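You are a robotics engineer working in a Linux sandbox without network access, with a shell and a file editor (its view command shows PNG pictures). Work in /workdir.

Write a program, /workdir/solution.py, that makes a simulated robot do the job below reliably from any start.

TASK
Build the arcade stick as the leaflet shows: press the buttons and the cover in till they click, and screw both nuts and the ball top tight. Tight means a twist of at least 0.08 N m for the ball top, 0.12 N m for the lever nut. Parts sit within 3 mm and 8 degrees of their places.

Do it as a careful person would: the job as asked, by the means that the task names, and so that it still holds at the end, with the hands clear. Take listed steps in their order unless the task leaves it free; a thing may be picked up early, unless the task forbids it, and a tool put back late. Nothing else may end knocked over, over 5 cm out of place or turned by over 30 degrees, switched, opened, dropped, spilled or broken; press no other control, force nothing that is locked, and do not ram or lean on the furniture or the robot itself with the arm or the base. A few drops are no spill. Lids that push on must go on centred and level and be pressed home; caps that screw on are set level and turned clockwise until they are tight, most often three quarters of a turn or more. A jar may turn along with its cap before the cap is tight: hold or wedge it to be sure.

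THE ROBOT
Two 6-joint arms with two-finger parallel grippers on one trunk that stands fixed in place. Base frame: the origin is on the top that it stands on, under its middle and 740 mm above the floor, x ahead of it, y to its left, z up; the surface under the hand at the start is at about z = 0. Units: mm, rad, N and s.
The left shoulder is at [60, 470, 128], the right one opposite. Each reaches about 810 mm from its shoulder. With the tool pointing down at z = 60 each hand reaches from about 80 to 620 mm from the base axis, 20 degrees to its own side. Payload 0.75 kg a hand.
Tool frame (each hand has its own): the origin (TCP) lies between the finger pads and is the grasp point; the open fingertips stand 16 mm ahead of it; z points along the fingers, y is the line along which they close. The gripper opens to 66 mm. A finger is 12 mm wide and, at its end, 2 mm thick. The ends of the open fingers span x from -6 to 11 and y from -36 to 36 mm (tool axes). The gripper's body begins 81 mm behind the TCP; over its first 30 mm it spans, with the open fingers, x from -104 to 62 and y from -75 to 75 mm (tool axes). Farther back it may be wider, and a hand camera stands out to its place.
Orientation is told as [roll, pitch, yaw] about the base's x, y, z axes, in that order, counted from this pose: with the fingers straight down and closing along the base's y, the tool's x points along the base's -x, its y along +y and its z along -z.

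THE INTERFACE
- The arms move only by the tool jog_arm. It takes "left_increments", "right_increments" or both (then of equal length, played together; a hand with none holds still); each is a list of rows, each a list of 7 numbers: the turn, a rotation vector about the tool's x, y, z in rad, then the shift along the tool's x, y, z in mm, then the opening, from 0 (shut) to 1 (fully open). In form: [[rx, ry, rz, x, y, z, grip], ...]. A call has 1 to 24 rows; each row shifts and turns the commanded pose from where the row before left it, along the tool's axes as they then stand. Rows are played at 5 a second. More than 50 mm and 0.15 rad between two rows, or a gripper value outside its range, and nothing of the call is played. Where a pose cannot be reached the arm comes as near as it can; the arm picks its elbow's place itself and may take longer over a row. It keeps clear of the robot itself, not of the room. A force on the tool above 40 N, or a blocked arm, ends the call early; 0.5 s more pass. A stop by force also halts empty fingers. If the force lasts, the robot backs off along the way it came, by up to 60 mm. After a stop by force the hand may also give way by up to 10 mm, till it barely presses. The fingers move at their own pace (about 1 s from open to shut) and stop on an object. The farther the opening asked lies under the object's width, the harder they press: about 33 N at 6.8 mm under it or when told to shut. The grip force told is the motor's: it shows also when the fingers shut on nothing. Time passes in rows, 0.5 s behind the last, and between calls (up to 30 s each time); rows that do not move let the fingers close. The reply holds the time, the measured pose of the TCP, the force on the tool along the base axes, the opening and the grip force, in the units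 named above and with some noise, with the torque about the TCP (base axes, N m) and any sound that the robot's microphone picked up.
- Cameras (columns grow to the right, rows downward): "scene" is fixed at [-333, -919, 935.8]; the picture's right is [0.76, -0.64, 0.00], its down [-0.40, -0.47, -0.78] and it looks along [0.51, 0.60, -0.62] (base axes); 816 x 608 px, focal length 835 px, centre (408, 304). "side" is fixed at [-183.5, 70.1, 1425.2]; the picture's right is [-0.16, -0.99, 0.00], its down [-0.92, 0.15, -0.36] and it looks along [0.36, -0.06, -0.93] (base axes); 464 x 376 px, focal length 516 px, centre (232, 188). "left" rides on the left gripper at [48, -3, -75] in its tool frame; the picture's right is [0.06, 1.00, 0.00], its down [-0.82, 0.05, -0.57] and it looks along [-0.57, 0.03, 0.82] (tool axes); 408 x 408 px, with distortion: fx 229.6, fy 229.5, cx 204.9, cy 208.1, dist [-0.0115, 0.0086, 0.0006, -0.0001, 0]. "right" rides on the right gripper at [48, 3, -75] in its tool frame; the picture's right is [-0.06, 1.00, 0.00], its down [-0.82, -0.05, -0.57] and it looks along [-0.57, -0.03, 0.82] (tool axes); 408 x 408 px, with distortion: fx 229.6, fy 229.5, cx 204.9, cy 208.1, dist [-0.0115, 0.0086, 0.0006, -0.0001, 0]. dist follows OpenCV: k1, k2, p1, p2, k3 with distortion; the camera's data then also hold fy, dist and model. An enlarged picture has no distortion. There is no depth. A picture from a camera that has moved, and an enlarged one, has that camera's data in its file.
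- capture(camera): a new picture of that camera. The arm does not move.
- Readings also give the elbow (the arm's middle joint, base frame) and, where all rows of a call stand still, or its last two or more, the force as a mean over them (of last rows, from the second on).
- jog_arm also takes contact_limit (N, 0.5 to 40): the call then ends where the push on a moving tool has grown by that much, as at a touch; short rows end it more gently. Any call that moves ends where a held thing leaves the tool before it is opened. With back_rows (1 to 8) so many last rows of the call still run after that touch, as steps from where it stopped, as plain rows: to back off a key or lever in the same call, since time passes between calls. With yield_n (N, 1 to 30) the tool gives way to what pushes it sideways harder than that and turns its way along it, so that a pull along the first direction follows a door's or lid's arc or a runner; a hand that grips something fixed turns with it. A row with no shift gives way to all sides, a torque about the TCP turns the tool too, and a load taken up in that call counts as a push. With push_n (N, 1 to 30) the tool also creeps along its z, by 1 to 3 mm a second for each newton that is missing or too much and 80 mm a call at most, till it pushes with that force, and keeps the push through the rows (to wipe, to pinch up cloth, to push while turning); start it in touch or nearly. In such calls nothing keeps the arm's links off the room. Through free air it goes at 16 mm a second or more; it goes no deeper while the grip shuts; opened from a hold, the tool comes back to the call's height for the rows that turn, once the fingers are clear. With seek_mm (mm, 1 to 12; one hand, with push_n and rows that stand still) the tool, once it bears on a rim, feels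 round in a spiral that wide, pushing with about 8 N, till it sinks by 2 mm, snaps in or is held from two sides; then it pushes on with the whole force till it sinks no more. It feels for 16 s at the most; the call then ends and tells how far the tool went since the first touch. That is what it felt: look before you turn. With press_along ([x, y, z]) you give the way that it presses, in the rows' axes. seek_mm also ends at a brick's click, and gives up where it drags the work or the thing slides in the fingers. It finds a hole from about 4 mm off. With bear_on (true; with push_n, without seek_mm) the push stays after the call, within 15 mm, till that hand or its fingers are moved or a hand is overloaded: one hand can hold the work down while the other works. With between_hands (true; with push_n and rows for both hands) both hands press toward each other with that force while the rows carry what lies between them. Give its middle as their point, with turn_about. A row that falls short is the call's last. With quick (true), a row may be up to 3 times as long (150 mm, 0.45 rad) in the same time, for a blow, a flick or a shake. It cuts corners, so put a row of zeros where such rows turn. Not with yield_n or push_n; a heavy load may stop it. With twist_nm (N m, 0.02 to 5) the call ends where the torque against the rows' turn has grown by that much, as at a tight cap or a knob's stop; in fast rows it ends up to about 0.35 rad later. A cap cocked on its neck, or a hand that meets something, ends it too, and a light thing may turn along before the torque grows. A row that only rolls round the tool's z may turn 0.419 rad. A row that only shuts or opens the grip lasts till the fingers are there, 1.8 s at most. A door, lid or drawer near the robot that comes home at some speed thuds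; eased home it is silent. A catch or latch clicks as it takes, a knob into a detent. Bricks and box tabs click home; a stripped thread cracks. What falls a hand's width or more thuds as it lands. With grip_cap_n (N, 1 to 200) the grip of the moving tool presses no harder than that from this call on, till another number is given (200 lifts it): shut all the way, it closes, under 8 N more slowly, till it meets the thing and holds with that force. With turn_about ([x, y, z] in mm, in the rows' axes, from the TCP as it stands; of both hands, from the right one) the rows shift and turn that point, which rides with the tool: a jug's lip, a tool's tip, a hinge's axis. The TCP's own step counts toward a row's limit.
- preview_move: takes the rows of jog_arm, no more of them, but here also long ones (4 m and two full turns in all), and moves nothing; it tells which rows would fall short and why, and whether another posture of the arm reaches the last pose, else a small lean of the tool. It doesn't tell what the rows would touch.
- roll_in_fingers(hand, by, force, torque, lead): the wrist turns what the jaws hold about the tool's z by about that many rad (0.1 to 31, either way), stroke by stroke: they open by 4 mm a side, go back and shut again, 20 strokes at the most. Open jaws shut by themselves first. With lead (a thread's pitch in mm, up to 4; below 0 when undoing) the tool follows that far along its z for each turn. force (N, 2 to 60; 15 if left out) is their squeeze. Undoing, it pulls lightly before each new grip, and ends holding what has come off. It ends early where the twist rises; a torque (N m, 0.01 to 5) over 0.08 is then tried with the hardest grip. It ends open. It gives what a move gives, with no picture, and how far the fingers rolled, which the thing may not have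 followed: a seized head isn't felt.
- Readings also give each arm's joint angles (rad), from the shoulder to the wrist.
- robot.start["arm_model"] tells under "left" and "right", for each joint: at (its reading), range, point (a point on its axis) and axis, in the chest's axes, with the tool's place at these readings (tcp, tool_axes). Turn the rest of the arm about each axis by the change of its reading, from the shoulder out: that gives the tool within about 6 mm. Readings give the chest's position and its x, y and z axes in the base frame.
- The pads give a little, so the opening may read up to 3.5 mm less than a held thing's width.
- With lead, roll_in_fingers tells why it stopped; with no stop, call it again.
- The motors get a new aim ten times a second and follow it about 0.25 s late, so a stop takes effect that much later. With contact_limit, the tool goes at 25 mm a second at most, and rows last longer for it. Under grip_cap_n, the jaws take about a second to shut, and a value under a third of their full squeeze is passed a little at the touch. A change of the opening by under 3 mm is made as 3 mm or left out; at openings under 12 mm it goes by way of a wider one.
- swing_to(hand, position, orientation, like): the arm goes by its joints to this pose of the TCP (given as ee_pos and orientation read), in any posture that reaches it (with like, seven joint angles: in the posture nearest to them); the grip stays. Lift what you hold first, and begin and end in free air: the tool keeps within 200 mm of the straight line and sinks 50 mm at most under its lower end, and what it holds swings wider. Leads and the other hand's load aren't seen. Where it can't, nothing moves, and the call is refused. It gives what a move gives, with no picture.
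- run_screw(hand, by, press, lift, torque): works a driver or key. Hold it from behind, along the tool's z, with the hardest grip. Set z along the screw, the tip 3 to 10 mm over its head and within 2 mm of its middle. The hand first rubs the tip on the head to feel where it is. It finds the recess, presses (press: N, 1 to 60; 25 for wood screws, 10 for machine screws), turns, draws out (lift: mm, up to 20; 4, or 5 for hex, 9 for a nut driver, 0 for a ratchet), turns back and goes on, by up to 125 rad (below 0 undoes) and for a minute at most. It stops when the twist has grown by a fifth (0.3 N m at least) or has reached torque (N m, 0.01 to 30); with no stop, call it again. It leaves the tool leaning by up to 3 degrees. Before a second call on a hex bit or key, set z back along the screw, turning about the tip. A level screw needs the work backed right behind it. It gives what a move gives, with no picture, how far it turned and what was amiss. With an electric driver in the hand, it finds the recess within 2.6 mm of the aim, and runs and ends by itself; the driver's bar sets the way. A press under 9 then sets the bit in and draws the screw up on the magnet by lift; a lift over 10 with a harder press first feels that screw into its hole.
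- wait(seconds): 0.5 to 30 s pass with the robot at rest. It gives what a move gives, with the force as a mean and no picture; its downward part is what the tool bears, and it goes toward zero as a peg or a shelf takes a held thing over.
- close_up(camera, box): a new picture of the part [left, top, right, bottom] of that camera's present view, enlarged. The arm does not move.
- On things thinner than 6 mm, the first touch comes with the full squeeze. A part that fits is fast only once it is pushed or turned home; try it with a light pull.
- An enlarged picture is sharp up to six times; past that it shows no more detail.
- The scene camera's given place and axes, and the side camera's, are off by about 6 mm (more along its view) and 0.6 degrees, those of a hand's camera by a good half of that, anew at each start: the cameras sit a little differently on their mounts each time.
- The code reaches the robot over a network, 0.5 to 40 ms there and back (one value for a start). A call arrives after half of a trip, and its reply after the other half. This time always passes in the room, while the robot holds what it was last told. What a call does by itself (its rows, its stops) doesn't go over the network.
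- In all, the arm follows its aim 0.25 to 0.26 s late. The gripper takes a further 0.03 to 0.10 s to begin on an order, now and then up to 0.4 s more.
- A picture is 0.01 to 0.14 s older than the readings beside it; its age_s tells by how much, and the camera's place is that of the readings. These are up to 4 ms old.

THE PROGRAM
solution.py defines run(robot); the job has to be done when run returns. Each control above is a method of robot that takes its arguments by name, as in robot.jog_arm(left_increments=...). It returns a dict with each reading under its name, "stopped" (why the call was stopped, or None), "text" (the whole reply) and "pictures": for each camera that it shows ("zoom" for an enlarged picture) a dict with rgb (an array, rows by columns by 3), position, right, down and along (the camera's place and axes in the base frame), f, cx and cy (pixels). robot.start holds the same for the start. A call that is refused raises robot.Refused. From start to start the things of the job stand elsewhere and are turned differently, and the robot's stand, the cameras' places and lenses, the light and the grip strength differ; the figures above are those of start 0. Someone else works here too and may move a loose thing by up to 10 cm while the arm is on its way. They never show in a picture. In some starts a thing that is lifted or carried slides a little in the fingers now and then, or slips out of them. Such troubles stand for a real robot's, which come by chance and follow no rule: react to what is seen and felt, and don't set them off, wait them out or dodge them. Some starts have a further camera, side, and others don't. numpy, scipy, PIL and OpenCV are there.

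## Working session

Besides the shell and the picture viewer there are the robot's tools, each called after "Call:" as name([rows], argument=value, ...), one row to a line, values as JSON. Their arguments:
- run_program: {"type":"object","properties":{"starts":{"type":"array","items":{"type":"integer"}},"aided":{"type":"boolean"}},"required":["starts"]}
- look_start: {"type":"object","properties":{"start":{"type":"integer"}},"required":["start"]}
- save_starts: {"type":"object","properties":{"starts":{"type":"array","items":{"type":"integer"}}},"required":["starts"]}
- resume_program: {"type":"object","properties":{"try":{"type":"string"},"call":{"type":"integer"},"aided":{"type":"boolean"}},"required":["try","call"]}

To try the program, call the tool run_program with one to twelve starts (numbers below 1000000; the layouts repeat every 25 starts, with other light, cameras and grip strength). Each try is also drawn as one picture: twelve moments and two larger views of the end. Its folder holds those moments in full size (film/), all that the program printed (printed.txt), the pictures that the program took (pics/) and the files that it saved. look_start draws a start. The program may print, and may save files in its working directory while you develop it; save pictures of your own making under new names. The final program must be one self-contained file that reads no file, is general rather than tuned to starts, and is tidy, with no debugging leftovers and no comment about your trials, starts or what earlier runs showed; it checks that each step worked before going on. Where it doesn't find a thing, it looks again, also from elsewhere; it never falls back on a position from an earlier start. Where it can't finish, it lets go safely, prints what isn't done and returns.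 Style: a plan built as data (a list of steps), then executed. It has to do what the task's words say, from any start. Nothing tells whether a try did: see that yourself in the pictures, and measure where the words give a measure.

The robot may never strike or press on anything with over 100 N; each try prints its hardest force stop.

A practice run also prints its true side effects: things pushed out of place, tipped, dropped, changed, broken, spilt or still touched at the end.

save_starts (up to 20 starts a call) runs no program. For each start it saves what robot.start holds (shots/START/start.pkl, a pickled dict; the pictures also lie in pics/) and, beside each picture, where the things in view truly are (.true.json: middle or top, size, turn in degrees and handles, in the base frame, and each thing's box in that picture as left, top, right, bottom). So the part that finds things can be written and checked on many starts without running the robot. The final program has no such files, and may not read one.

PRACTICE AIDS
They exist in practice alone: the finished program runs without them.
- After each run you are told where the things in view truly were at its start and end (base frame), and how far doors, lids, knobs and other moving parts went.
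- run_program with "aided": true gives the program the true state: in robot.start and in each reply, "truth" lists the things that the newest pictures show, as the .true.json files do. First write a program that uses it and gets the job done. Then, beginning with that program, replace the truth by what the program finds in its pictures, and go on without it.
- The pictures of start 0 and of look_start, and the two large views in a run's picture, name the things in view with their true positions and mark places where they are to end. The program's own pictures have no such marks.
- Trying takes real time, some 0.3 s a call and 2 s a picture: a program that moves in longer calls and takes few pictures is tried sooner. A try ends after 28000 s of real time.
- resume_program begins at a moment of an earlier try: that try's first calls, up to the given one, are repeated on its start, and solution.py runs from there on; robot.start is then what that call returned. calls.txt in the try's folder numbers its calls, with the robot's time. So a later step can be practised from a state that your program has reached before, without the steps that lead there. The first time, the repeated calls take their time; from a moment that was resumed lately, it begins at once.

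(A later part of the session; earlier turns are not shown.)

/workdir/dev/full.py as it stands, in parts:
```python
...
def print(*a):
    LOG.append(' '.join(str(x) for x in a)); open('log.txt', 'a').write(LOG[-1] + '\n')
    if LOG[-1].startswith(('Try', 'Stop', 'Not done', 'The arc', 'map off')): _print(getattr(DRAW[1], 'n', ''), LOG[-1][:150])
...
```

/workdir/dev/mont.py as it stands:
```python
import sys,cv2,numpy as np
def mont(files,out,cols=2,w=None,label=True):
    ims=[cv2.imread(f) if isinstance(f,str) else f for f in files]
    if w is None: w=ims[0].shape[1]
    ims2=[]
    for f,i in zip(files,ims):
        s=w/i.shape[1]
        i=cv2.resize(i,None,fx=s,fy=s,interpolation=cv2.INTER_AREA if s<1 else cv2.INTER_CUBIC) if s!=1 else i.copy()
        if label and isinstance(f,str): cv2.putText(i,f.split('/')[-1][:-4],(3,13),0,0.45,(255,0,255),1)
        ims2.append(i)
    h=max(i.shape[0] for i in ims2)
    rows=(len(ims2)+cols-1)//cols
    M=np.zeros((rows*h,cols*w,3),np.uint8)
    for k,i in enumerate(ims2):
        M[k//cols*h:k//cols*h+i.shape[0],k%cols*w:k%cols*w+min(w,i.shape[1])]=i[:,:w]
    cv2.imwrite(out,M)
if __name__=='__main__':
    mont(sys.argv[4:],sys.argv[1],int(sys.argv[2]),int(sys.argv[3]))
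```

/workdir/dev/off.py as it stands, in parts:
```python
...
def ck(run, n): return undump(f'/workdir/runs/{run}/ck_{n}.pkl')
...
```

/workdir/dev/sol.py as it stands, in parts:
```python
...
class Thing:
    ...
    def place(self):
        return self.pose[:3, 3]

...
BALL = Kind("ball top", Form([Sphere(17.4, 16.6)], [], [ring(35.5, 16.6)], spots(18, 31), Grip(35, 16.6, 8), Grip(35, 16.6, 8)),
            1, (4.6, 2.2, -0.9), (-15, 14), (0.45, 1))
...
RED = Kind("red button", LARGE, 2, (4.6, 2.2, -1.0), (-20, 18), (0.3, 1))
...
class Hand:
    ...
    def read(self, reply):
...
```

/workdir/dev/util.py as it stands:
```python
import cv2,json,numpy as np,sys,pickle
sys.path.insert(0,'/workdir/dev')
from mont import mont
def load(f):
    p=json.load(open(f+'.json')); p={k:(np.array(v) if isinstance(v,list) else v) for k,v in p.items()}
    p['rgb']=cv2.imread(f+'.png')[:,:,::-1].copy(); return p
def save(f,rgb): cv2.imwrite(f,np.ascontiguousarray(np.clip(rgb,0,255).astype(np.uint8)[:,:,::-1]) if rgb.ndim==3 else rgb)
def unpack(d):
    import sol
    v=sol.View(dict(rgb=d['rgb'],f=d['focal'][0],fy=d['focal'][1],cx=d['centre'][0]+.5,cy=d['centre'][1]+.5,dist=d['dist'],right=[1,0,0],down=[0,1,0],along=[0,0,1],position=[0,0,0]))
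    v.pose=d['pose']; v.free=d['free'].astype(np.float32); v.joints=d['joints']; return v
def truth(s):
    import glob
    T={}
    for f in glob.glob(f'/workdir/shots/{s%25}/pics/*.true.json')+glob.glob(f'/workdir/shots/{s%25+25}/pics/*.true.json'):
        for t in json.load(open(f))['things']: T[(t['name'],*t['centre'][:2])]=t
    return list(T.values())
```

Call:
run_program(starts=[122,123,124,125,127,128,129,130,131,132,151,160])

```text
start 122: the program ran to its end; ended at 1925 s after 704 calls; force stops 0; side effects: none; picture: runs/042_start122/film.png
truly, at the start (base frame, mm): arcade stick case middle [274.0, -26.0, 29.0], turned -88.0 degrees; lever unit middle [257.0, 348.0, 39.0], turned -90.0 degrees; shaft sleeve middle [385.0, 359.0, 20.0], turned 165.0 degrees; dust disc middle [543.0, 297.0, 5.0], turned -122.0 degrees; encoder board middle [301.0, 242.0, 11.0], turned -90.0 degrees; large push button middle [284.0, -310.0, 17.0], turned -90.0 degrees; large push button middle [501.0, -300.0, 13.0], turned 170.0 degrees; large push button middle [20.0, -278.0, 13.0], turned 153.0 degrees; large push button middle [134.0, -108.0, 13.0], turned 99.0 degrees; large push button middle [210.0, -383.0, 17.0], turned 79.0 degrees; large push button middle [346.0, -310.0, 17.0], turned -90.0 degrees; large push button middle [279.0, -496.0, 13.0], turned 17.0 degrees; large push button middle [429.0, -256.0, 17.0], turned -167.0 degrees; small push button middle [429.0, -115.0, 13.0], turned 43.0 degrees; small push button middle [284.0, -248.0, 17.0], turned -90.0 degrees; small push button middle [126.0, -337.0, 13.0], turned 125.0 degrees
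truly, at the end (base frame, mm): arcade stick case middle [275.0, -25.0, 29.0], turned -89.0 degrees; lever unit middle [246.0, 66.0, 58.0], turned 92.0 degrees; shaft sleeve middle [246.0, 66.0, 68.0], turned 103.0 degrees; dust disc middle [246.0, 66.0, 57.0], turned -74.0 degrees; encoder board middle [324.0, 247.0, 11.0], turned -61.0 degrees; large push button middle [284.0, -310.0, 17.0], turned -90.0 degrees; large push button middle [501.0, -300.0, 13.0], turned 170.0 degrees; large push button middle [20.0, -278.0, 13.0], turned 153.0 degrees; large push button middle [134.0, -108.0, 13.0], turned 99.0 degrees; large push button middle [210.0, -383.0, 17.0], turned 79.0 degrees; large push button middle [346.0, -310.0, 17.0], turned -90.0 degrees; large push button middle [279.0, -496.0, 13.0], turned 17.0 degrees; large push button middle [429.0, -256.0, 17.0], turned -167.0 degrees; small push button middle [429.0, -115.0, 13.0], turned 43.0 degrees; small push button middle [284.0, -248.0, 17.0], turned -90.0 degrees; small push button middle [126.0, -337.0, 13.0], turned 125.0 degrees
93 Try DROP lever unit at [253.35 218.08 137.38] 21.00644615822647
94 Trying again: the lever unit has slipped out
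193 Try DROP nut at [312.03 110.31 117.34] 33.122939079923896
194 Trying again: the nut has slipped out
333 Try DROP sleeve at [316.75 222.36 144.43] 24.86003907005063
334 Trying again: the sleeve has slipped out
358 Trying again: the fingers do not get round the sleeve
426 Try DROP dust disc at [505.91 264.24  97.44] 28.77648655222321
427 Trying again: the dust disc has slipped out
703 Stopped no ball top is to be seen

start 123: the program ran to its end; ended at 1691 s after 738 calls; force stops 0; side effects: none; picture: runs/042_start123/film.png
truly, at the start (base frame, mm): arcade stick case middle [275.0, -15.0, 29.0], turned -90.0 degrees; lever unit middle [340.0, 469.0, 35.0], turned 173.0 degrees; shaft sleeve middle [212.0, 454.0, 16.0], turned 140.0 degrees; dust disc middle [341.0, 350.0, 9.0], turned 49.0 degrees; encoder board middle [301.0, 242.0, 11.0], turned -90.0 degrees; large push button middle [284.0, -310.0, 17.0], turned -90.0 degrees; large push button middle [320.0, -502.0, 13.0], turned 108.0 degrees; large push button middle [338.0, -237.0, 17.0], turned 39.0 degrees; large push button middle [412.0, -69.0, 13.0], turned -137.0 degrees; large push button middle [231.0, -473.0, 13.0], turned -145.0 degrees; large push button middle [346.0, -310.0, 17.0], turned -90.0 degrees; large push button middle [496.0, -336.0, 13.0], turned 70.0 degrees; large push button middle [246.0, -373.0, 17.0], turned 147.0 degrees; small push button middle [421.0, -300.0, 17.0], turned -144.0 degrees; small push button middle [284.0, -248.0, 17.0], turned -90.0 degrees; small push button middle [492.0, -280.0, 13.0], turned 37.0 degrees
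truly, at the end (base frame, mm): arcade stick case middle [275.0, -13.0, 29.0], turned -90.0 degrees; lever unit middle [248.0, 79.0, 58.0], turned 90.0 degrees; shaft sleeve middle [249.0, 79.0, 68.0], turned -134.0 degrees; dust disc middle [249.0, 79.0, 57.0], turned -89.0 degrees; encoder board middle [300.0, 242.0, 11.0], turned -90.0 degrees; large push button middle [284.0, -310.0, 17.0], turned -90.0 degrees; large push button middle [320.0, -502.0, 13.0], turned 108.0 degrees; large push button middle [338.0, -237.0, 17.0], turned 39.0 degrees; large push button middle [412.0, -69.0, 13.0], turned -137.0 degrees; large push button middle [231.0, -473.0, 13.0], turned -145.0 degrees; large push button middle [346.0, -310.0, 17.0], turned -90.0 degrees; large push button middle [496.0, -336.0, 13.0], turned 70.0 degrees; large push button middle [246.0, -373.0, 17.0], turned 147.0 degrees; small push button middle [421.0, -300.0, 17.0], turned -144.0 degrees; small push button middle [284.0, -248.0, 17.0], turned -90.0 degrees; small push button middle [492.0, -280.0, 13.0], turned 37.0 degrees
92 Try DROP lever unit at [315.85 312.23 127.97] 33.04191100067741
93 Trying again: the lever unit has slipped out
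183 Try DROP nut at [348.14 170.8  123.75] 19.59539539366398
184 Trying again: the nut has slipped out
200 Trying again: the fingers find no room round the nut
270 Try DROP sleeve at [242.64 189.5  148.2 ] 39.088873308476536
271 Trying again: the sleeve has slipped out
334 Try DROP dust disc at [295.07 188.66 119.77] 17.817806885487656
335 Trying again: the dust disc has slipped out
385 Try DROP ball top at [271.84  50.78 197.82] 10.668915032494386
386 Trying again: the ball top has slipped out
662 Trying again: the ball top does not go onto its seat

start 124: the program ran to its end; ended at 5290 s after 2167 calls; force stops 1, the hardest at 42 N; side effects: none; picture: runs/042_start124/film.png
truly, at the start (base frame, mm): arcade stick case middle [245.0, -9.0, 29.0], turned -96.0 degrees; lever unit middle [25.0, 299.0, 35.0], turned -21.0 degrees; shaft sleeve middle [413.0, 193.0, 20.0], turned 24.0 degrees; dust disc middle [396.0, 478.0, 5.0], turned -22.0 degrees; encoder board middle [243.0, 231.0, 11.0], turned 158.0 degrees; large push button middle [278.0, -308.0, 17.0], turned -89.0 degrees; large push button middle [407.0, 30.0, 13.0], turned -74.0 degrees; large push button middle [203.0, -242.0, 17.0], turned -30.0 degrees; large push button middle [397.0, -106.0, 13.0], turned -114.0 degrees; large push button middle [418.0, -233.0, 17.0], turned -8.0 degrees; large push button middle [340.0, -307.0, 17.0], turned -89.0 degrees; large push button middle [284.0, -360.0, 17.0], turned -53.0 degrees; large push button middle [562.0, -291.0, 13.0], turned -84.0 degrees; small push button middle [344.0, -359.0, 17.0], turned -65.0 degrees; small push button middle [277.0, -246.0, 17.0], turned -89.0 degrees; small push button middle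 [319.0, -478.0, 13.0], turned 142.0 degrees
truly, at the end (base frame, mm): arcade stick case middle [248.0, 49.0, 29.0], turned -101.0 degrees; lever unit middle [24.0, 187.0, 35.0], turned -4.0 degrees; shaft sleeve middle [312.0, 98.0, 33.0], turned -158.0 degrees; dust disc middle [246.0, 54.0, 55.0], turned 157.0 degrees; encoder board middle [248.0, 258.0, 11.0], turned 152.0 degrees; large push button middle [278.0, -308.0, 17.0], turned -89.0 degrees; large push button middle [407.0, 30.0, 13.0], turned -74.0 degrees; large push button middle [203.0, -242.0, 17.0], turned -30.0 degrees; large push button middle [397.0, -106.0, 13.0], turned -114.0 degrees; large push button middle [418.0, -233.0, 17.0], turned -8.0 degrees; large push button middle [340.0, -307.0, 17.0], turned -89.0 degrees; large push button middle [284.0, -360.0, 17.0], turned -53.0 degrees; large push button middle [562.0, -291.0, 13.0], turned -84.0 degrees; small push button middle [344.0, -359.0, 17.0], turned -65.0 degrees; small push button middle [277.0, -246.0, 17.0], turned -89.0 degrees; small push button middle [319.0, -478.0, 13.0], turned 142.0 degrees
94 Try DROP lever unit at [194.8  128.07 187.1 ] 33.06809115197455
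95 Trying again: the lever unit has slipped out
371 Stopped no lever unit is to be seen
383 Try DROP nut at [341.09 170.78 106.14] 28.31212905940191
384 Trying again: the nut has slipped out
529 Trying again: the nut does not go onto its seat
666 Trying again: the nut does not go onto its seat
806 Trying again: the nut does not go onto its seat
829 Trying again: the fingers do not get round the nut
849 Trying again: the fingers do not get round the nut
870 Trying again: the fingers do not get round the nut
991 Trying again: the case is not where it was
998 Trying again: stopped in row 8 (left hand): the force on the tool passed its limit at 42 N (the readings are from after the stop); the commanded pose 
1110 Trying again: the nut does not go onto its seat
1112 Stopped the nut could not be fitted
1135 Try DROP sleeve at [328.81 102.84 161.64] 26.891051980433858
1136 Trying again: the sleeve has slipped out
1446 Stopped no sleeve is to be seen
1457 Try DROP dust disc at [386.38 427.11  77.1 ] 20.539420100587016
1458 Trying again: the dust disc has slipped out
1484 Trying again: the right hand cannot reach there
1490 Trying again: the right hand cannot reach there
1540 Trying again: the fingers do not get round the dust disc
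1566 Trying again: the fingers do not get round the dust disc
1611 Trying again: the case is not where it was
1633 Trying again: the dust disc is not on its seat
1675 Trying again: the dust disc is not on its seat
1720 Trying again: the dust disc is not on its seat
1769 Trying again: the dust disc is not on its seat
1785 Stopped the dust disc could not be fitted
1801 Try DROP ball top at [269.79  30.34 207.55] 6.0697068305039314
1802 Trying again: the ball top has slipped out
1813 Trying again: the fingers find no room round the ball top
1824 Trying again: the fingers find no room round the ball top
1836 Trying again: the fingers find no room round the ball top
1848 Trying again: the fingers find no room round the ball top
1984 Trying again: the fingers find no room round the ball top
1996 Trying again: the fingers find no room round the ball top
2132 Trying again: the fingers find no room round the ball top
2144 Trying again: the fingers find no room round the ball top
2156 Trying again: the fingers find no room round the ball top
2166 Stopped the ball top could not be fitted

start 125: the program ran to its end; ended at 1741 s after 690 calls; force stops 0; side effects: none; picture: runs/042_start125/film.png
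truly, at the start (base frame, mm): arcade stick case middle [252.0, -15.0, 29.0], turned -89.0 degrees; lever unit middle [278.0, 341.0, 39.0], turned -19.0 degrees; shaft sleeve middle [130.0, 324.0, 16.0], turned 77.0 degrees; dust disc middle [397.0, 357.0, 9.0], turned 13.0 degrees; encoder board middle [589.0, 286.0, 7.0], turned 24.0 degrees; large push button middle [284.0, -310.0, 17.0], turned -90.0 degrees; large push button middle [424.0, 29.0, 13.0], turned -159.0 degrees; large push button middle [233.0, -511.0, 13.0], turned -64.0 degrees; large push button middle [442.0, -487.0, 13.0], turned -73.0 degrees; large push button middle [270.0, -382.0, 17.0], turned -151.0 degrees; large push button middle [346.0, -310.0, 17.0], turned -90.0 degrees; large push button middle [411.0, -180.0, 13.0], turned -135.0 degrees; large push button middle [423.0, -329.0, 17.0], turned 91.0 degrees; small push button middle [124.0, -200.0, 13.0], turned 149.0 degrees; small push button middle [284.0, -248.0, 17.0], turned -90.0 degrees; small push button middle [211.0, -312.0, 17.0], turned -130.0 degrees
truly, at the end (base frame, mm): arcade stick case middle [253.0, -14.0, 29.0], turned -89.0 degrees; lever unit middle [225.0, 78.0, 58.0], turned 91.0 degrees; shaft sleeve middle [225.0, 78.0, 68.0], turned -93.0 degrees; dust disc middle [225.0, 77.0, 57.0], turned -1.0 degrees; large push button middle [284.0, -310.0, 17.0], turned -90.0 degrees; large push button middle [424.0, 29.0, 13.0], turned -159.0 degrees; large push button middle [233.0, -511.0, 13.0], turned -64.0 degrees; large push button middle [442.0, -487.0, 13.0], turned -73.0 degrees; large push button middle [270.0, -382.0, 17.0], turned -151.0 degrees; large push button middle [407.0, 122.0,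 16.0], turned 140.0 degrees; large push button middle [411.0, -180.0, 13.0], turned -135.0 degrees; large push button middle [423.0, -329.0, 17.0], turned 91.0 degrees; small push button middle [124.0, -200.0, 13.0], turned 149.0 degrees; small push button middle [284.0, -248.0, 17.0], turned -90.0 degrees; small push button middle [211.0, -312.0, 17.0], turned -130.0 degrees; bay cover middle [276.0, 224.0, 9.0], turned 150.0 degrees
93 Try DROP lever unit at [273.53 332.29 128.23] 41.4348041914022
94 Trying again: the lever unit has slipped out
159 Try DROP nut at [336.12 178.2  127.97] 21.423749230005228
160 Trying again: the nut has slipped out
274 Try DROP sleeve at [176.34 191.85 127.78] 42.13950601686682
275 Trying again: the sleeve has slipped out
340 Try DROP dust disc at [322.86 246.91 105.76] 26.394741175655856
341 Trying again: the dust disc has slipped out
395 Try DROP ball top at [254.53  49.2  196.85] 7.934807157922367
396 Trying again: the ball top has slipped out
415 Trying again: the fingers find no room round the ball top
423 Trying again: the fingers find no room round the ball top
431 Trying again: the fingers find no room round the ball top
552 Trying again: the ball top has moved
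575 Trying again: the ball top has moved
598 Trying again: the ball top has moved
626 Trying again: the ball top is not squarely between the fingers
649 Trying again: the ball top has moved
674 Trying again: the ball top is not squarely between the fingers
675 Stopped the ball top could not be fitted

start 127: the program ran to its end; ended at 7660 s after 3237 calls; force stops 1, the hardest at 82 N; side effects: none; picture: runs/042_start127/film.png
truly, at the start (base frame, mm): arcade stick case middle [275.0, 35.0, 29.0], turned -90.0 degrees; lever unit middle [228.0, 417.0, 39.0], turned 44.0 degrees; shaft sleeve middle [491.0, 447.0, 16.0], turned -24.0 degrees; dust disc middle [408.0, 308.0, 9.0], turned -7.0 degrees; encoder board middle [540.0, 335.0, 7.0], turned 8.0 degrees; large push button middle [284.0, -260.0, 17.0], turned -90.0 degrees; large push button middle [427.0, 105.0, 13.0], turned -100.0 degrees; large push button middle [369.0, -437.0, 13.0], turned 17.0 degrees; large push button middle [365.0, -321.0, 17.0], turned 117.0 degrees; large push button middle [222.0, -198.0, 17.0], turned -90.0 degrees; large push button middle [346.0, -260.0, 17.0], turned -90.0 degrees; large push button middle [205.0, -442.0, 13.0], turned -138.0 degrees; large push button middle [89.0, -134.0, 13.0], turned -101.0 degrees; small push button middle [282.0, -436.0, 13.0], turned -102.0 degrees; small push button middle [284.0, -198.0, 17.0], turned -90.0 degrees; small push button middle [70.0, -217.0, 13.0], turned 93.0 degrees
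truly, at the end (base frame, mm): arcade stick case middle [275.0, 35.0, 29.0], turned -90.0 degrees; lever unit middle [220.0, 283.0, 36.0], turned -139.0 degrees; shaft sleeve middle [256.0, 40.0, 38.0], turned 139.0 degrees; dust disc middle [274.0, 35.0, 55.0], turned -33.0 degrees; encoder board middle [540.0, 335.0, 7.0], turned 8.0 degrees; large push button middle [284.0, -260.0, 17.0], turned -90.0 degrees; large push button middle [413.0, 60.0, 13.0], turned -151.0 degrees; large push button middle [369.0, -437.0, 13.0], turned 17.0 degrees; large push button middle [365.0, -321.0, 17.0], turned 118.0 degrees; large push button middle [222.0, -198.0, 17.0], turned -90.0 degrees; large push button middle [346.0, -260.0, 17.0], turned -90.0 degrees; large push button middle [205.0, -442.0, 13.0], turned -138.0 degrees; large push button middle [89.0, -134.0, 13.0], turned -101.0 degrees; small push button middle [282.0, -436.0, 13.0], turned -102.0 degrees; small push button middle [284.0, -198.0, 17.0], turned -90.0 degrees; small push button middle [70.0, -217.0, 13.0], turned 93.0 degrees
 nut does not go onto its seat
768 Trying again: the nut does not go onto its seat
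889 Trying again: the nut does not go onto its seat
997 Trying again: the nut does not go onto its seat
1110 Trying again: the nut does not go onto its seat
1230 Trying again: the nut does not go onto its seat
1343 Trying again: the nut does not go onto its seat
1452 Trying again: the nut does not go onto its seat
1454 Stopped the nut could not be fitted
1479 Try DROP sleeve at [362.67 216.99 142.97] 21.51532290491868
1480 Trying again: the sleeve has slipped out
1505 Trying again: stopped in row 13 (left hand): the force on the tool passed its limit at 82 N (the readings are from after the stop); the commanded pose
1523 Trying again: the fingers do not get round the sleeve
1557 Trying again: the sleeve is not on its seat
1569 Trying again: the fingers find no room round the sleeve
1736 Trying again: the fingers find no room round the sleeve
1898 Trying again: the fingers find no room round the sleeve
2040 Trying again: the fingers find no room round the sleeve
2193 Trying again: the fingers find no room round the sleeve
2557 Stopped no sleeve is to be seen
2570 Try DROP dust disc at [343.75 201.56 136.19] 46.72463463788696
2571 Trying again: the dust disc has slipped out
2632 Trying again: the dust disc is not on its seat
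2675 Trying again: the dust disc is not on its seat
2723 Trying again: the dust disc is not on its seat
2768 Trying again: the dust disc is not on its seat
2812 Trying again: the dust disc is not on its seat
2860 Trying again: the dust disc is not on its seat
2901 Trying again: the dust disc is not on its seat
2923 Trying again: the fingers do not get round the dust disc
2968 Trying again: the dust disc is not on its seat
2980 Stopped the dust disc could not be fitted
2983 Trying again: the ball top is no longer where it was
2998 Try DROP ball top at [267.61 206.41 135.88] 11.568776512534797
2999 Trying again: the ball top has slipped out
3158 Trying again: the right hand cannot reach there
3180 Trying again: the right hand cannot reach there
3195 Trying again: the right hand did not get where it was sent
3199 Trying again: the ball top is no longer where it was
3208 Trying again: the fingers do not get round the ball top
3216 Trying again: the right hand did not get where it was sent
3224 Trying again: the right hand did not get where it was sent
3232 Trying again: the right hand did not get where it was sent
3235 Stopped the ball top could not be fitted

start 128: the program ran to its end; ended at 1378 s after 596 calls; force stops 0; side effects: none; picture: runs/042_start128/film.png
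truly, at the start (base frame, mm): arcade stick case middle [260.0, -22.0, 29.0], turned -87.0 degrees; lever unit middle [217.0, 442.0, 35.0], turned -90.0 degrees; shaft sleeve middle [521.0, 398.0, 16.0], turned -179.0 degrees; dust disc middle [288.0, 358.0, 9.0], turned 95.0 degrees; encoder board middle [290.0, 232.0, 11.0], turned -90.0 degrees; large push button middle [284.0, -310.0, 17.0], turned -90.0 degrees; large push button middle [417.0, -106.0, 13.0], turned 114.0 degrees; large push button middle [63.0, -324.0, 13.0], turned -21.0 degrees; large push button middle [506.0, -398.0, 13.0], turned 151.0 degrees; large push button middle [247.0, -466.0, 13.0], turned 43.0 degrees; large push button middle [346.0, -310.0, 17.0], turned -90.0 degrees; large push button middle [381.0, -458.0, 13.0], turned -21.0 degrees; large push button middle [422.0, -168.0, 13.0], turned 18.0 degrees; small push button middle [236.0, -343.0, 17.0], turned -146.0 degrees; small push button middle [284.0, -248.0, 17.0], turned -90.0 degrees; small push button middle [415.0, -276.0, 17.0], turned 89.0 degrees
truly, at the end (base frame, mm): arcade stick case middle [261.0, -17.0, 29.0], turned -87.0 degrees; lever unit middle [232.0, 74.0, 58.0], turned -88.0 degrees; shaft sleeve middle [231.0, 73.0, 68.0], turned -16.0 degrees; dust disc middle [231.0, 74.0, 57.0], turned 168.0 degrees; encoder board middle [292.0, 232.0, 11.0], turned -87.0 degrees; large push button middle [284.0, -310.0, 17.0], turned -90.0 degrees; large push button middle [417.0, -106.0, 13.0], turned 114.0 degrees; large push button middle [63.0, -324.0, 13.0], turned -21.0 degrees; large push button middle [506.0, -398.0, 13.0], turned 151.0 degrees; large push button middle [247.0, -466.0, 13.0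], turned 43.0 degrees; large push button middle [346.0, -310.0, 17.0], turned -90.0 degrees; large push button middle [381.0, -458.0, 13.0], turned -21.0 degrees; large push button middle [422.0, -168.0, 13.0], turned 18.0 degrees; small push button middle [236.0, -343.0, 17.0], turned -146.0 degrees; small push button middle [284.0, -248.0, 17.0], turned -90.0 degrees; small push button middle [415.0, -276.0, 17.0], turned 89.0 degrees
94 Try DROP lever unit at [222.03 270.3  140.01] 39.70225102711918
95 Trying again: the lever unit has slipped out
193 Try DROP nut at [311.85 142.97 104.53] 30.467367029956584
194 Trying again: the nut has slipped out
292 Try DROP sleeve at [323.85 174.4  134.76] 20.69668293606184
293 Trying again: the sleeve has slipped out
334 Trying again: the dust disc is no longer where it was
350 Trying again: the dust disc is no longer where it was
366 Trying again: the dust disc is no longer where it was
382 Trying again: the dust disc is no longer where it was
405 Try DROP dust disc at [258.07 205.51 136.72] 18.981258061632
406 Trying again: the dust disc has slipped out
455 Trying again: the ball top is no longer where it was
485 Try DROP ball top at [229.21  34.13 200.72] 6.769549712666235
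486 Trying again: the ball top has slipped out
506 Trying again: the fingers find no room round the ball top

start 129: the program ran to its end; ended at 2976 s after 1079 calls; force stops 0; side effects: none; picture: runs/042_start129/film.png
truly, at the start (base frame, mm): arcade stick case middle [275.0, -15.0, 29.0], turned -90.0 degrees; lever unit middle [320.0, 357.0, 39.0], turned -18.0 degrees; shaft sleeve middle [564.0, 297.0, 16.0], turned 68.0 degrees; dust disc middle [320.0, 474.0, 5.0], turned 58.0 degrees; encoder board middle [301.0, 242.0, 11.0], turned -90.0 degrees; large push button middle [284.0, -310.0, 17.0], turned -90.0 degrees; large push button middle [420.0, -60.0, 13.0], turned 34.0 degrees; large push button middle [416.0, -265.0, 17.0], turned -54.0 degrees; large push button middle [390.0, -396.0, 17.0], turned -179.0 degrees; large push button middle [107.0, -114.0, 13.0], turned -42.0 degrees; large push button middle [346.0, -310.0, 17.0], turned -90.0 degrees; large push button middle [506.0, -327.0, 13.0], turned 133.0 degrees; large push button middle [230.0, -472.0, 13.0], turned -149.0 degrees; small push button middle [227.0, -383.0, 17.0], turned 155.0 degrees; small push button middle [284.0, -248.0, 17.0], turned -90.0 degrees; small push button middle [413.0, -467.0, 13.0], turned -5.0 degrees
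truly, at the end (base frame, mm): arcade stick case middle [277.0, -14.0, 29.0], turned -91.0 degrees; lever unit middle [252.0, 78.0, 58.0], turned 89.0 degrees; shaft sleeve middle [252.0, 78.0, 68.0], turned -179.0 degrees; dust disc middle [251.0, 79.0, 57.0], turned 59.0 degrees; encoder board middle [301.0, 242.0, 11.0], turned -90.0 degrees; large push button middle [284.0, -310.0, 17.0], turned -90.0 degrees; large push button middle [420.0, -60.0, 13.0], turned 34.0 degrees; large push button middle [416.0, -265.0, 17.0], turned -54.0 degrees; large push button middle [390.0, -396.0, 17.0], turned -179.0 degrees; large push button middle [107.0, -114.0, 13.0], turned -42.0 degrees; large push button middle [346.0, -310.0, 17.0], turned -90.0 degrees; large push button middle [506.0, -327.0, 13.0], turned 133.0 degrees; large push button middle [230.0, -472.0, 13.0], turned -149.0 degrees; small push button middle [227.0, -383.0, 17.0], turned 155.0 degrees; small push button middle [284.0, -248.0, 17.0], turned -90.0 degrees; small push button middle [413.0, -467.0, 13.0], turned -5.0 degrees
92 Try DROP lever unit at [308.19 331.48 131.25] 25.613502131637016
93 Trying again: the lever unit has slipped out
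426 Trying again: the lever unit has turned in the fingers
461 Try DROP nut at [361.08 238.85 100.38] 42.389745732066636
462 Trying again: the nut has slipped out
567 Try DROP sleeve at [493.97 255.65 107.6 ] 50.3970377148415
568 Trying again: the sleeve has slipped out
649 Try DROP dust disc at [295.18 356.32  96.54] 28.170463578739305
650 Trying again: the dust disc has slipped out
751 Try DROP ball top at [284.12  17.33 220.18] 6.103874705228565
752 Trying again: the ball top has slipped out
1079 Stopped no ball top is to be seen

start 130: the program ran to its end; ended at 4083 s after 1797 calls; force stops 0; side effects: none; picture: runs/042_start130/film.png
truly, at the start (base frame, mm): arcade stick case middle [275.0, -15.0, 29.0], turned -90.0 degrees; lever unit middle [242.0, 334.0, 39.0], turned -89.0 degrees; shaft sleeve middle [435.0, 97.0, 16.0], turned -161.0 degrees; dust disc middle [265.0, 447.0, 5.0], turned 165.0 degrees; encoder board middle [288.0, 229.0, 11.0], turned -89.0 degrees; large push button middle [284.0, -310.0, 17.0], turned -90.0 degrees; large push button middle [412.0, -121.0, 13.0], turned 101.0 degrees; large push button middle [345.0, -370.0, 17.0], turned -143.0 degrees; large push button middle [209.0, -349.0, 17.0], turned 130.0 degrees; large push button middle [418.0, -366.0, 17.0], turned -76.0 degrees; large push button middle [346.0, -310.0, 17.0], turned -90.0 degrees; large push button middle [205.0, -259.0, 17.0], turned 119.0 degrees; large push button middle [439.0, -491.0, 13.0], turned 125.0 degrees; small push button middle [137.0, -120.0, 13.0], turned 113.0 degrees; small push button middle [284.0, -248.0, 17.0], turned -90.0 degrees; small push button middle [219.0, -452.0, 13.0], turned 115.0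 degrees
truly, at the end (base frame, mm): arcade stick case middle [277.0, -14.0, 29.0], turned -90.0 degrees; lever unit middle [250.0, 78.0, 58.0], turned 90.0 degrees; encoder board middle [294.0, 226.0, 11.0], turned -87.0 degrees; large push button middle [284.0, -310.0, 17.0], turned -90.0 degrees; large push button middle [412.0, -121.0, 13.0], turned 101.0 degrees; large push button middle [345.0, -370.0, 17.0], turned -143.0 degrees; large push button middle [209.0, -349.0, 17.0], turned 130.0 degrees; large push button middle [418.0, -366.0, 17.0], turned -76.0 degrees; large push button middle [346.0, -310.0, 17.0], turned -90.0 degrees; large push button middle [205.0, -259.0, 17.0], turned 119.0 degrees; large push button middle [439.0, -491.0, 13.0], turned 125.0 degrees; small push button middle [137.0, -120.0, 13.0], turned 113.0 degrees; small push button middle [284.0, -248.0, 17.0], turned -90.0 degrees; small push button middle [219.0, -452.0, 13.0], turned 115.0 degrees; bay cover middle [207.0, 187.0, 15.0], turned -137.0 degrees; lever nut middle [582.0, 284.0, 6.0], turned 160.0 degrees
95 Try DROP lever unit at [249.33 255.55 123.77] 17.855406469105898
96 Trying again: the lever unit has slipped out
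142 Try DROP nut at [348.21 176.56 111.42] 26.45883211923782
143 Trying again: the nut has slipped out
234 Try DROP sleeve at [362.1   83.13 157.11] 48.09537343747319
235 Trying again: the sleeve has slipped out
517 Stopped no sleeve is to be seen
529 Try DROP dust disc at [267.31 311.13 112.5 ] 48.55851278077249
530 Trying again: the dust disc has slipped out
621 Try DROP ball top at [278.47  39.72 213.37] 15.952487610053554
622 Trying again: the ball top has slipped out
832 Trying again: no hand gets a good hold of the ball top
974 Trying again: no hand gets a good hold of the ball top
1113 Trying again: no hand gets a good hold of the ball top
1250 Trying again: no hand gets a good hold of the ball top
1394 Trying again: no hand gets a good hold of the ball top
1523 Trying again: the fingers do not get round the ball top
1795 Stopped no ball top is to be seen

start 131: the program ran to its end; ended at 1498 s after 578 calls; force stops 0; side effects: none; picture: runs/042_start131/film.png
truly, at the start (base frame, mm): arcade stick case middle [268.0, -15.0, 29.0], turned -89.0 degrees; lever unit middle [542.0, 278.0, 35.0], turned 99.0 degrees; shaft sleeve middle [156.0, 286.0, 16.0], turned 171.0 degrees; dust disc middle [372.0, 276.0, 9.0], turned 135.0 degrees; encoder board middle [250.0, 364.0, 11.0], turned 179.0 degrees; large push button middle [284.0, -310.0, 17.0], turned -90.0 degrees; large push button middle [414.0, -456.0, 13.0], turned 3.0 degrees; large push button middle [207.0, -326.0, 17.0], turned -59.0 degrees; large push button middle [98.0, -81.0, 13.0], turned -150.0 degrees; large push button middle [548.0, -265.0, 13.0], turned 70.0 degrees; large push button middle [346.0, -310.0, 17.0], turned -90.0 degrees; large push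 button middle [354.0, -385.0, 17.0], turned -22.0 degrees; large push button middle [55.0, -316.0, 13.0], turned -160.0 degrees; small push button middle [219.0, -460.0, 13.0], turned -159.0 degrees; small push button middle [284.0, -248.0, 17.0], turned -90.0 degrees; small push button middle [311.0, -467.0, 13.0], turned 26.0 degrees
truly, at the end (base frame, mm): arcade stick case middle [273.0, -19.0, 29.0], turned -89.0 degrees; lever unit middle [244.0, 72.0, 58.0], turned -88.0 degrees; shaft sleeve middle [163.0, 143.0, 6.0], turned -41.0 degrees; dust disc middle [243.0, 73.0, 57.0], turned 87.0 degrees; encoder board middle [250.0, 364.0, 11.0], turned 179.0 degrees; large push button middle [284.0, -310.0, 17.0], turned -90.0 degrees; large push button middle [414.0, -456.0, 13.0], turned 3.0 degrees; large push button middle [207.0, -326.0, 17.0], turned -59.0 degrees; large push button middle [98.0, -81.0, 13.0], turned -150.0 degrees; large push button middle [548.0, -265.0, 13.0], turned 70.0 degrees; large push button middle [346.0, -310.0, 17.0], turned -90.0 degrees; large push button middle [354.0, -385.0, 17.0], turned -22.0 degrees; large push button middle [55.0, -316.0, 13.0], turned -160.0 degrees; small push button middle [219.0, -460.0, 13.0], turned -159.0 degrees; small push button middle [284.0, -248.0, 17.0], turned -90.0 degrees; small push button middle [311.0, -467.0, 13.0], turned 26.0 degrees
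93 Try DROP lever unit at [318.79 131.99 176.15] 17.903054210387403
94 Trying again: the lever unit has slipped out
175 Try DROP nut at [334.01 166.93 110.  ] 23.807739570977336
176 Trying again: the nut has slipped out
320 Try DROP sleeve at [201.82 171.52 132.96] 29.93262538267273
321 Trying again: the sleeve has slipped out
339 Trying again: the fingers find no room round the sleeve
346 Trying again: the fingers do not get round the sleeve
365 Trying again: the fingers find no room round the sleeve
373 Trying again: the fingers find no room round the sleeve
381 Trying again: the fingers find no room round the sleeve
389 Trying again: the fingers find no room round the sleeve
397 Trying again: the fingers find no room round the sleeve
405 Trying again: the fingers find no room round the sleeve
413 Trying again: the fingers find no room round the sleeve
414 Stopped the sleeve could not be fitted
423 Try DROP dust disc at [303.63 176.1  130.95] 31.391311311166895
424 Trying again: the dust disc has slipped out
483 Try DROP ball top at [264.71  46.46 190.81] 4.94708242111512
484 Trying again: the ball top has slipped out
504 Trying again: the fingers find no room round the ball top
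513 Trying again: the fingers find no room round the ball top
522 Trying again: the fingers find no room round the ball top
531 Trying again: the fingers find no room round the ball top
540 Trying again: the fingers find no room round the ball top
549 Trying again: the fingers find no room round the ball top
558 Trying again: the fingers find no room round the ball top
567 Trying again: the fingers find no room round the ball top
576 Trying again: the fingers find no room round the ball top
577 Stopped the ball top could not be fitted

start 132: the program ran to its end; ended at 3229 s after 1308 calls; force stops 0; side effects: none; picture: runs/042_start132/film.png
truly, at the start (base frame, mm): arcade stick case middle [258.0, -8.0, 29.0], turned -90.0 degrees; lever unit middle [273.0, 449.0, 35.0], turned 149.0 degrees; shaft sleeve middle [147.0, 210.0, 16.0], turned -40.0 degrees; dust disc middle [236.0, 319.0, 9.0], turned -70.0 degrees; encoder board middle [301.0, 242.0, 11.0], turned -90.0 degrees; large push button middle [284.0, -310.0, 17.0], turned -90.0 degrees; large push button middle [529.0, -310.0, 13.0], turned -150.0 degrees; large push button middle [231.0, -327.0, 17.0], turned 130.0 degrees; large push button middle [152.0, -313.0, 13.0], turned -3.0 degrees; large push button middle [297.0, -387.0, 17.0], turned -158.0 degrees; large push button middle [346.0, -310.0, 17.0], turned -90.0 degrees; large push button middle [409.0, -346.0, 17.0], turned -21.0 degrees; large push button middle [348.0, -470.0, 13.0], turned 137.0 degrees; small push button middle [235.0, -465.0, 13.0], turned 175.0 degrees; small push button middle [284.0, -248.0, 17.0], turned -90.0 degrees; small push button middle [260.0, -192.0, 13.0], turned -92.0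 degrees
truly, at the end (base frame, mm): arcade stick case middle [260.0, -8.0, 29.0], turned -90.0 degrees; lever unit middle [362.0, 450.0, 37.0], turned 96.0 degrees; shaft sleeve middle [243.0, 74.0, 27.0], turned 17.0 degrees; dust disc middle [261.0, -9.0, 55.0], turned -149.0 degrees; encoder board middle [301.0, 242.0, 11.0], turned -90.0 degrees; large push button middle [284.0, -310.0, 17.0], turned -90.0 degrees; large push button middle [529.0, -310.0, 13.0], turned -150.0 degrees; large push button middle [231.0, -327.0, 17.0], turned 130.0 degrees; large push button middle [152.0, -313.0, 13.0], turned -3.0 degrees; large push button middle [297.0, -387.0, 17.0], turned -158.0 degrees; large push button middle [346.0, -310.0, 17.0], turned -90.0 degrees; large push button middle [409.0, -346.0, 17.0], turned -21.0 degrees; large push button middle [348.0, -470.0, 13.0], turned 137.0 degrees; small push button middle [235.0, -465.0, 13.0], turned 175.0 degrees; small push button middle [284.0, -248.0, 17.0], turned -90.0 degrees; small push button middle [260.0, -192.0, 13.0], turned -92.0 degrees
86 Trying again: the lever unit is no longer where it was
97 Try DROP lever unit at [295.68 435.61 123.55] 23.270595268172528
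98 Trying again: the lever unit has slipped out
111 Trying again: the lever unit is no longer where it was
124 Trying again: the lever unit is no longer where it was
137 Trying again: the lever unit is no longer where it was
150 Trying again: the lever unit is no longer where it was
163 Trying again: the lever unit is no longer where it was
176 Trying again: the lever unit is no longer where it was
189 Trying again: the lever unit is no longer where it was
202 Trying again: the lever unit is no longer where it was
212 Stopped the lever unit could not be fitted
224 Try DROP nut at [309.65  88.07 131.59] 25.45731813952172
225 Trying again: the nut has slipped out
375 Try DROP sleeve at [220.53  67.06 160.27] 30.293241380160417
376 Trying again: the sleeve has slipped out
672 Stopped no sleeve is to be seen
686 Try DROP dust disc at [251.29 286.36  83.61] 34.499167280119316
687 Trying again: the dust disc has slipped out
722 Trying again: the dust disc is not on its seat
760 Trying again: the dust disc is not on its seat
800 Trying again: the dust disc is not on its seat
837 Trying again: the dust disc is not on its seat
880 Trying again: the dust disc is not on its seat
924 Trying again: the dust disc is not on its seat
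973 Trying again: the dust disc is not on its seat
1019 Trying again: the dust disc is not on its seat
1077 Trying again: the dust disc is not on its seat
1089 Stopped the dust disc could not be fitted
1307 Stopped no ball top is to be seen

start 151: the program ran to its end; ended at 1364 s after 573 calls; force stops 0; side effects: none; picture: runs/042_start151/film.png
truly, at the start (base frame, mm): arcade stick case middle [275.0, -15.0, 29.0], turned -90.0 degrees; lever unit middle [257.0, 348.0, 39.0], turned -90.0 degrees; shaft sleeve middle [356.0, 318.0, 20.0], turned 54.0 degrees; dust disc middle [475.0, 250.0, 5.0], turned -165.0 degrees; encoder board middle [301.0, 242.0, 11.0], turned -90.0 degrees; large push button middle [284.0, -310.0, 17.0], turned -90.0 degrees; large push button middle [368.0, -248.0, 17.0], turned 134.0 degrees; large push button middle [238.0, -394.0, 17.0], turned 27.0 degrees; large push button middle [387.0, -397.0, 17.0], turned -77.0 degrees; large push button middle [108.0, -120.0, 13.0], turned 88.0 degrees; large push button middle [346.0, -310.0, 17.0], turned -90.0 degrees; large push button middle [206.0, -281.0, 17.0], turned -27.0 degrees; large push button middle [408.0, -326.0, 17.0], turned -172.0 degrees; small push button middle [41.0, -335.0, 13.0], turned -17.0 degrees; small push button middle [284.0, -248.0, 17.0], turned -90.0 degrees; small push button middle [425.0, -96.0, 13.0], turned 53.0 degrees
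truly, at the end (base frame, mm): arcade stick case middle [276.0, -15.0, 29.0], turned -90.0 degrees; lever unit middle [249.0, 77.0, 58.0], turned 90.0 degrees; shaft sleeve middle [249.0, 76.0, 68.0], turned -100.0 degrees; dust disc middle [250.0, 76.0, 57.0], turned 114.0 degrees; encoder board middle [303.0, 238.0, 11.0], turned -91.0 degrees; large push button middle [284.0, -310.0, 17.0], turned -90.0 degrees; large push button middle [368.0, -248.0, 17.0], turned 134.0 degrees; large push button middle [238.0, -394.0, 17.0], turned 27.0 degrees; large push button middle [387.0, -397.0, 17.0], turned -77.0 degrees; large push button middle [108.0, -120.0, 13.0], turned 88.0 degrees; large push button middle [346.0, -310.0, 17.0], turned -90.0 degrees; large push button middle [206.0, -281.0, 17.0], turned -27.0 degrees; large push button middle [408.0, -326.0, 17.0], turned -172.0 degrees; small push button middle [41.0, -335.0, 13.0], turned -17.0 degrees; small push button middle [284.0, -248.0, 17.0], turned -90.0 degrees; small push button middle [425.0, -96.0, 13.0], turned 53.0 degrees
93 Try DROP lever unit at [256.08 342.86 125.  ] 44.23554185273454
94 Trying again: the lever unit has slipped out
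150 Try DROP nut at [312.3  130.59 120.53] 32.69825960522634
151 Trying again: the nut has slipped out
281 Try DROP sleeve at [351.16 294.12 102.21] 48.338081824507015
282 Trying again: the sleeve has slipped out
394 Try DROP dust disc at [455.83 235.23 110.23] 40.72678702070638
395 Trying again: the dust disc has slipped out
487 Try DROP ball top at [229.93  25.11 242.31] 2.452334536728264
488 Trying again: the ball top has slipped out
507 Trying again: the fingers find no room round the ball top
515 Trying again: the fingers find no room round the ball top
523 Trying again: the fingers find no room round the ball top
531 Trying again: the fingers find no room round the ball top
539 Trying again: the fingers find no room round the ball top
547 Trying again: the fingers find no room round the ball top
555 Trying again: the fingers find no room round the ball top
563 Trying again: the fingers find no room round the ball top
571 Trying again: the fingers find no room round the ball top
572 Stopped the ball top could not be fitted

start 160: the program ran to its end; ended at 1813 s after 684 calls; force stops 0; side effects: none; picture: runs/042_start160/film.png
truly, at the start (base frame, mm): arcade stick case middle [260.0, 29.0, 29.0], turned -86.0 degrees; lever unit middle [245.0, 409.0, 39.0], turned -98.0 degrees; shaft sleeve middle [435.0, 378.0, 20.0], turned 132.0 degrees; dust disc middle [492.0, 421.0, 5.0], turned -177.0 degrees; encoder board middle [322.0, 538.0, 7.0], turned 59.0 degrees; large push button middle [284.0, -260.0, 17.0], turned -90.0 degrees; large push button middle [404.0, -328.0, 17.0], turned -54.0 degrees; large push button middle [178.0, -421.0, 13.0], turned -168.0 degrees; large push button middle [278.0, -415.0, 13.0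], turned 3.0 degrees; large push button middle [427.0, -29.0, 13.0], turned -80.0 degrees; large push button middle [346.0, -260.0, 17.0], turned -90.0 degrees; large push button middle [432.0, -245.0, 17.0], turned 99.0 degrees; large push button middle [415.0, -108.0, 13.0], turned -116.0 degrees; small push button middle [166.0, -272.0, 13.0], turned 135.0 degrees; small push button middle [284.0, -198.0, 17.0], turned -90.0 degrees; small push button middle [504.0, -195.0, 13.0], turned 3.0 degrees
truly, at the end (base frame, mm): arcade stick case middle [261.0, 30.0, 29.0], turned -86.0 degrees; lever unit middle [228.0, 120.0, 58.0], turned 94.0 degrees; shaft sleeve middle [228.0, 120.0, 68.0], turned 85.0 degrees; dust disc middle [229.0, 120.0, 57.0], turned -177.0 degrees; encoder board middle [322.0, 538.0, 7.0], turned 59.0 degrees; large push button middle [284.0, -260.0, 17.0], turned -90.0 degrees; large push button middle [404.0, -328.0, 17.0], turned -54.0 degrees; large push button middle [178.0, -421.0, 13.0], turned -168.0 degrees; large push button middle [278.0, -415.0, 13.0], turned 3.0 degrees; large push button middle [427.0, -29.0, 13.0], turned -80.0 degrees; large push button middle [346.0, -260.0, 17.0], turned -90.0 degrees; large push button middle [432.0, -245.0, 17.0], turned 99.0 degrees; large push button middle [415.0, -108.0, 13.0], turned -116.0 degrees; small push button middle [166.0, -272.0, 13.0], turned 135.0 degrees; small push button middle [284.0, -198.0, 17.0], turned -90.0 degrees; small push button middle [504.0, -195.0, 13.0], turned 3.0 degrees
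95 Try DROP lever unit at [233.04 244.46 126.04] 39.66745300429752
96 Trying again: the lever unit has slipped out
163 Try DROP nut at [286.89 159.62 129.1 ] 28.16755550959415
164 Trying again: the nut has slipped out
257 Try DROP sleeve at [336.61 262.68 129.34] 40.30254325518513
258 Trying again: the sleeve has slipped out
353 Try DROP dust disc at [303.36 215.42 121.66] 42.8209675899239
354 Trying again: the dust disc has slipped out
683 Stopped no ball top is to be seen
```

```bash
cd /workdir; cat > dev/q.py <<'EOF'
exec(open('/workdir/dev/off.py').read())
for s in (122,160,132):
    run=f'042_start{s}'; cks=sorted(int(f.split('_')[-1][:-4]) for f in glob.glob(f'/workdir/runs/{run}/ck_*.pkl')); job=ck(run,cks[0])
    print(s,[(t.kind.name,t.place.round().tolist(),round(t.score,2),round(t.sharpness,1)) for t in job.room.loose if t.kind in (RED,BALL)])
EOF
python3 dev/q.py; for s in 122 160 132; do echo == $s; grep -A40 "== step 18" runs/042_start$s/log.txt | grep "examined\|leads" | head -7 | cut -c1-200; done; python3 dev/mont.py v/a.png 3 600 runs/042_start{122,160,132}/pics/000_scene.png
```

```text
122 [('red button', [289.0, -310.0, 4.0], 0.9, np.float64(1.4)), ('red button', [506.0, -299.0, 0.0], 0.83, np.float64(1.4))]
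160 [('red button', [403.0, -323.0, 4.0], 0.87, np.float64(1.5)), ('red button', [282.0, -255.0, 4.0], 0.92, np.float64(1.3)), ('red button', [35.0, 261.0, 0.0], 0.74, np.float64(0.6))]
132 [('red button', [527.0, -318.0, 0.0], 0.85, np.float64(1.3)), ('red button', [282.0, -314.0, 4.0], 0.94, np.float64(1.5)), ('ball top', [374.0, 464.0, 0.0], 0.73, np.float64(1.2))]
== 122
514   leads 1 [[188.0, 480.0, 17.0], [187.0, 483.0, 14.0], [196.0, 472.0, 17.0], [183.0, 480.0, 14.0], [193.0, 478.0, 17.0], [302.0, 11.0, 67.0]]
514   examined ball top [187.86 479.65  16.54] 0 True
520   examined ball top [301.81  10.53  66.54] 0.07 [297.19   5.28  50.91] 4.95 -0.09 True
526   examined ball top [285.08   7.23  66.54] 0.14 [288.73  -1.4   37.97] 4.08 12.85 True
534   examined ball top [299.77  -5.5   66.54] 0.28 [294.56  -4.86  31.62] 3.98 19.18 True
541   examined ball top [ 469.04 -199.54   16.54] 0.05 [ 473.11 -208.04   15.95] 2.63 -15.14 True
548   examined ball top [ 468.95 -182.79   16.54] 0.03 [ 468.13 -175.92    7.5 ] 10.11 -6.76 True
== 160
405   examined ball top [ 403.25 -323.01   17.55] 0.84 [ 403.35 -322.86    4.49] 0.18 -6.24 True
413   examined ball top [ 282.38 -255.11   17.55] 0.81 [ 282.96 -255.13    3.85] 0.06 -5.63 True
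423   examined ball top [ 35.16 261.39  13.55] 0.6 [ 31.63 251.39  18.03] 112.24 5.1 True
467   leads 0 [[461.0, -143.0, 17.0], [459.0, -157.0, 17.0], [463.0, -154.0, 17.0], [462.0, -134.0, 17.0], [390.0, -553.0, 17.0], [380.0, -552.0, 17.0]]
477   examined ball top [ 461.38 -142.84   16.54] 0.03 [ 448.38 -131.57   14.55] 29.45 -11.81 True
484   examined ball top [ 389.79 -552.52   16.54] 0.07 [ 387.46 -564.04   15.75] 2.47 -14.94 True
491   examined ball top [ 524.54 -557.99   16.54] 0.03 [ 519.27 -549.2    -6.54] 16.77 7.87 True
== 132
1131   leads 0 [[424.0, 484.0, 14.0], [423.0, 485.0, 14.0], [420.0, 497.0, 17.0], [419.0, 494.0, 17.0], [422.0, 491.0, 17.0], [419.0, 488.0, 14.0]]
1137   examined ball top [423.99 483.78  14.  ] 0.55 [410.87 467.59  24.81] 121.35 -0.19 True
1144   examined ball top [272.55   9.53  66.54] 0.14 [265.61  -4.39  49.42] 6.21 1.46 True
1151   examined ball top [431.39 469.27  16.54] 0.57 [410.27 467.38  24.95] 120.58 -0.7 True
1158   examined ball top [247.71  78.03  64.  ] 0.13 [242.91  86.11  36.69] 4.64 0.0 True
1166   examined ball top [249.41 101.95  64.  ] 0.09 [246.51 100.02  53.62] 3.4 -2.81 True
1174   examined ball top [283.33  -2.59  66.54] 0.13 [265.96  -8.96  40.34] 12.48 9.56 True
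```

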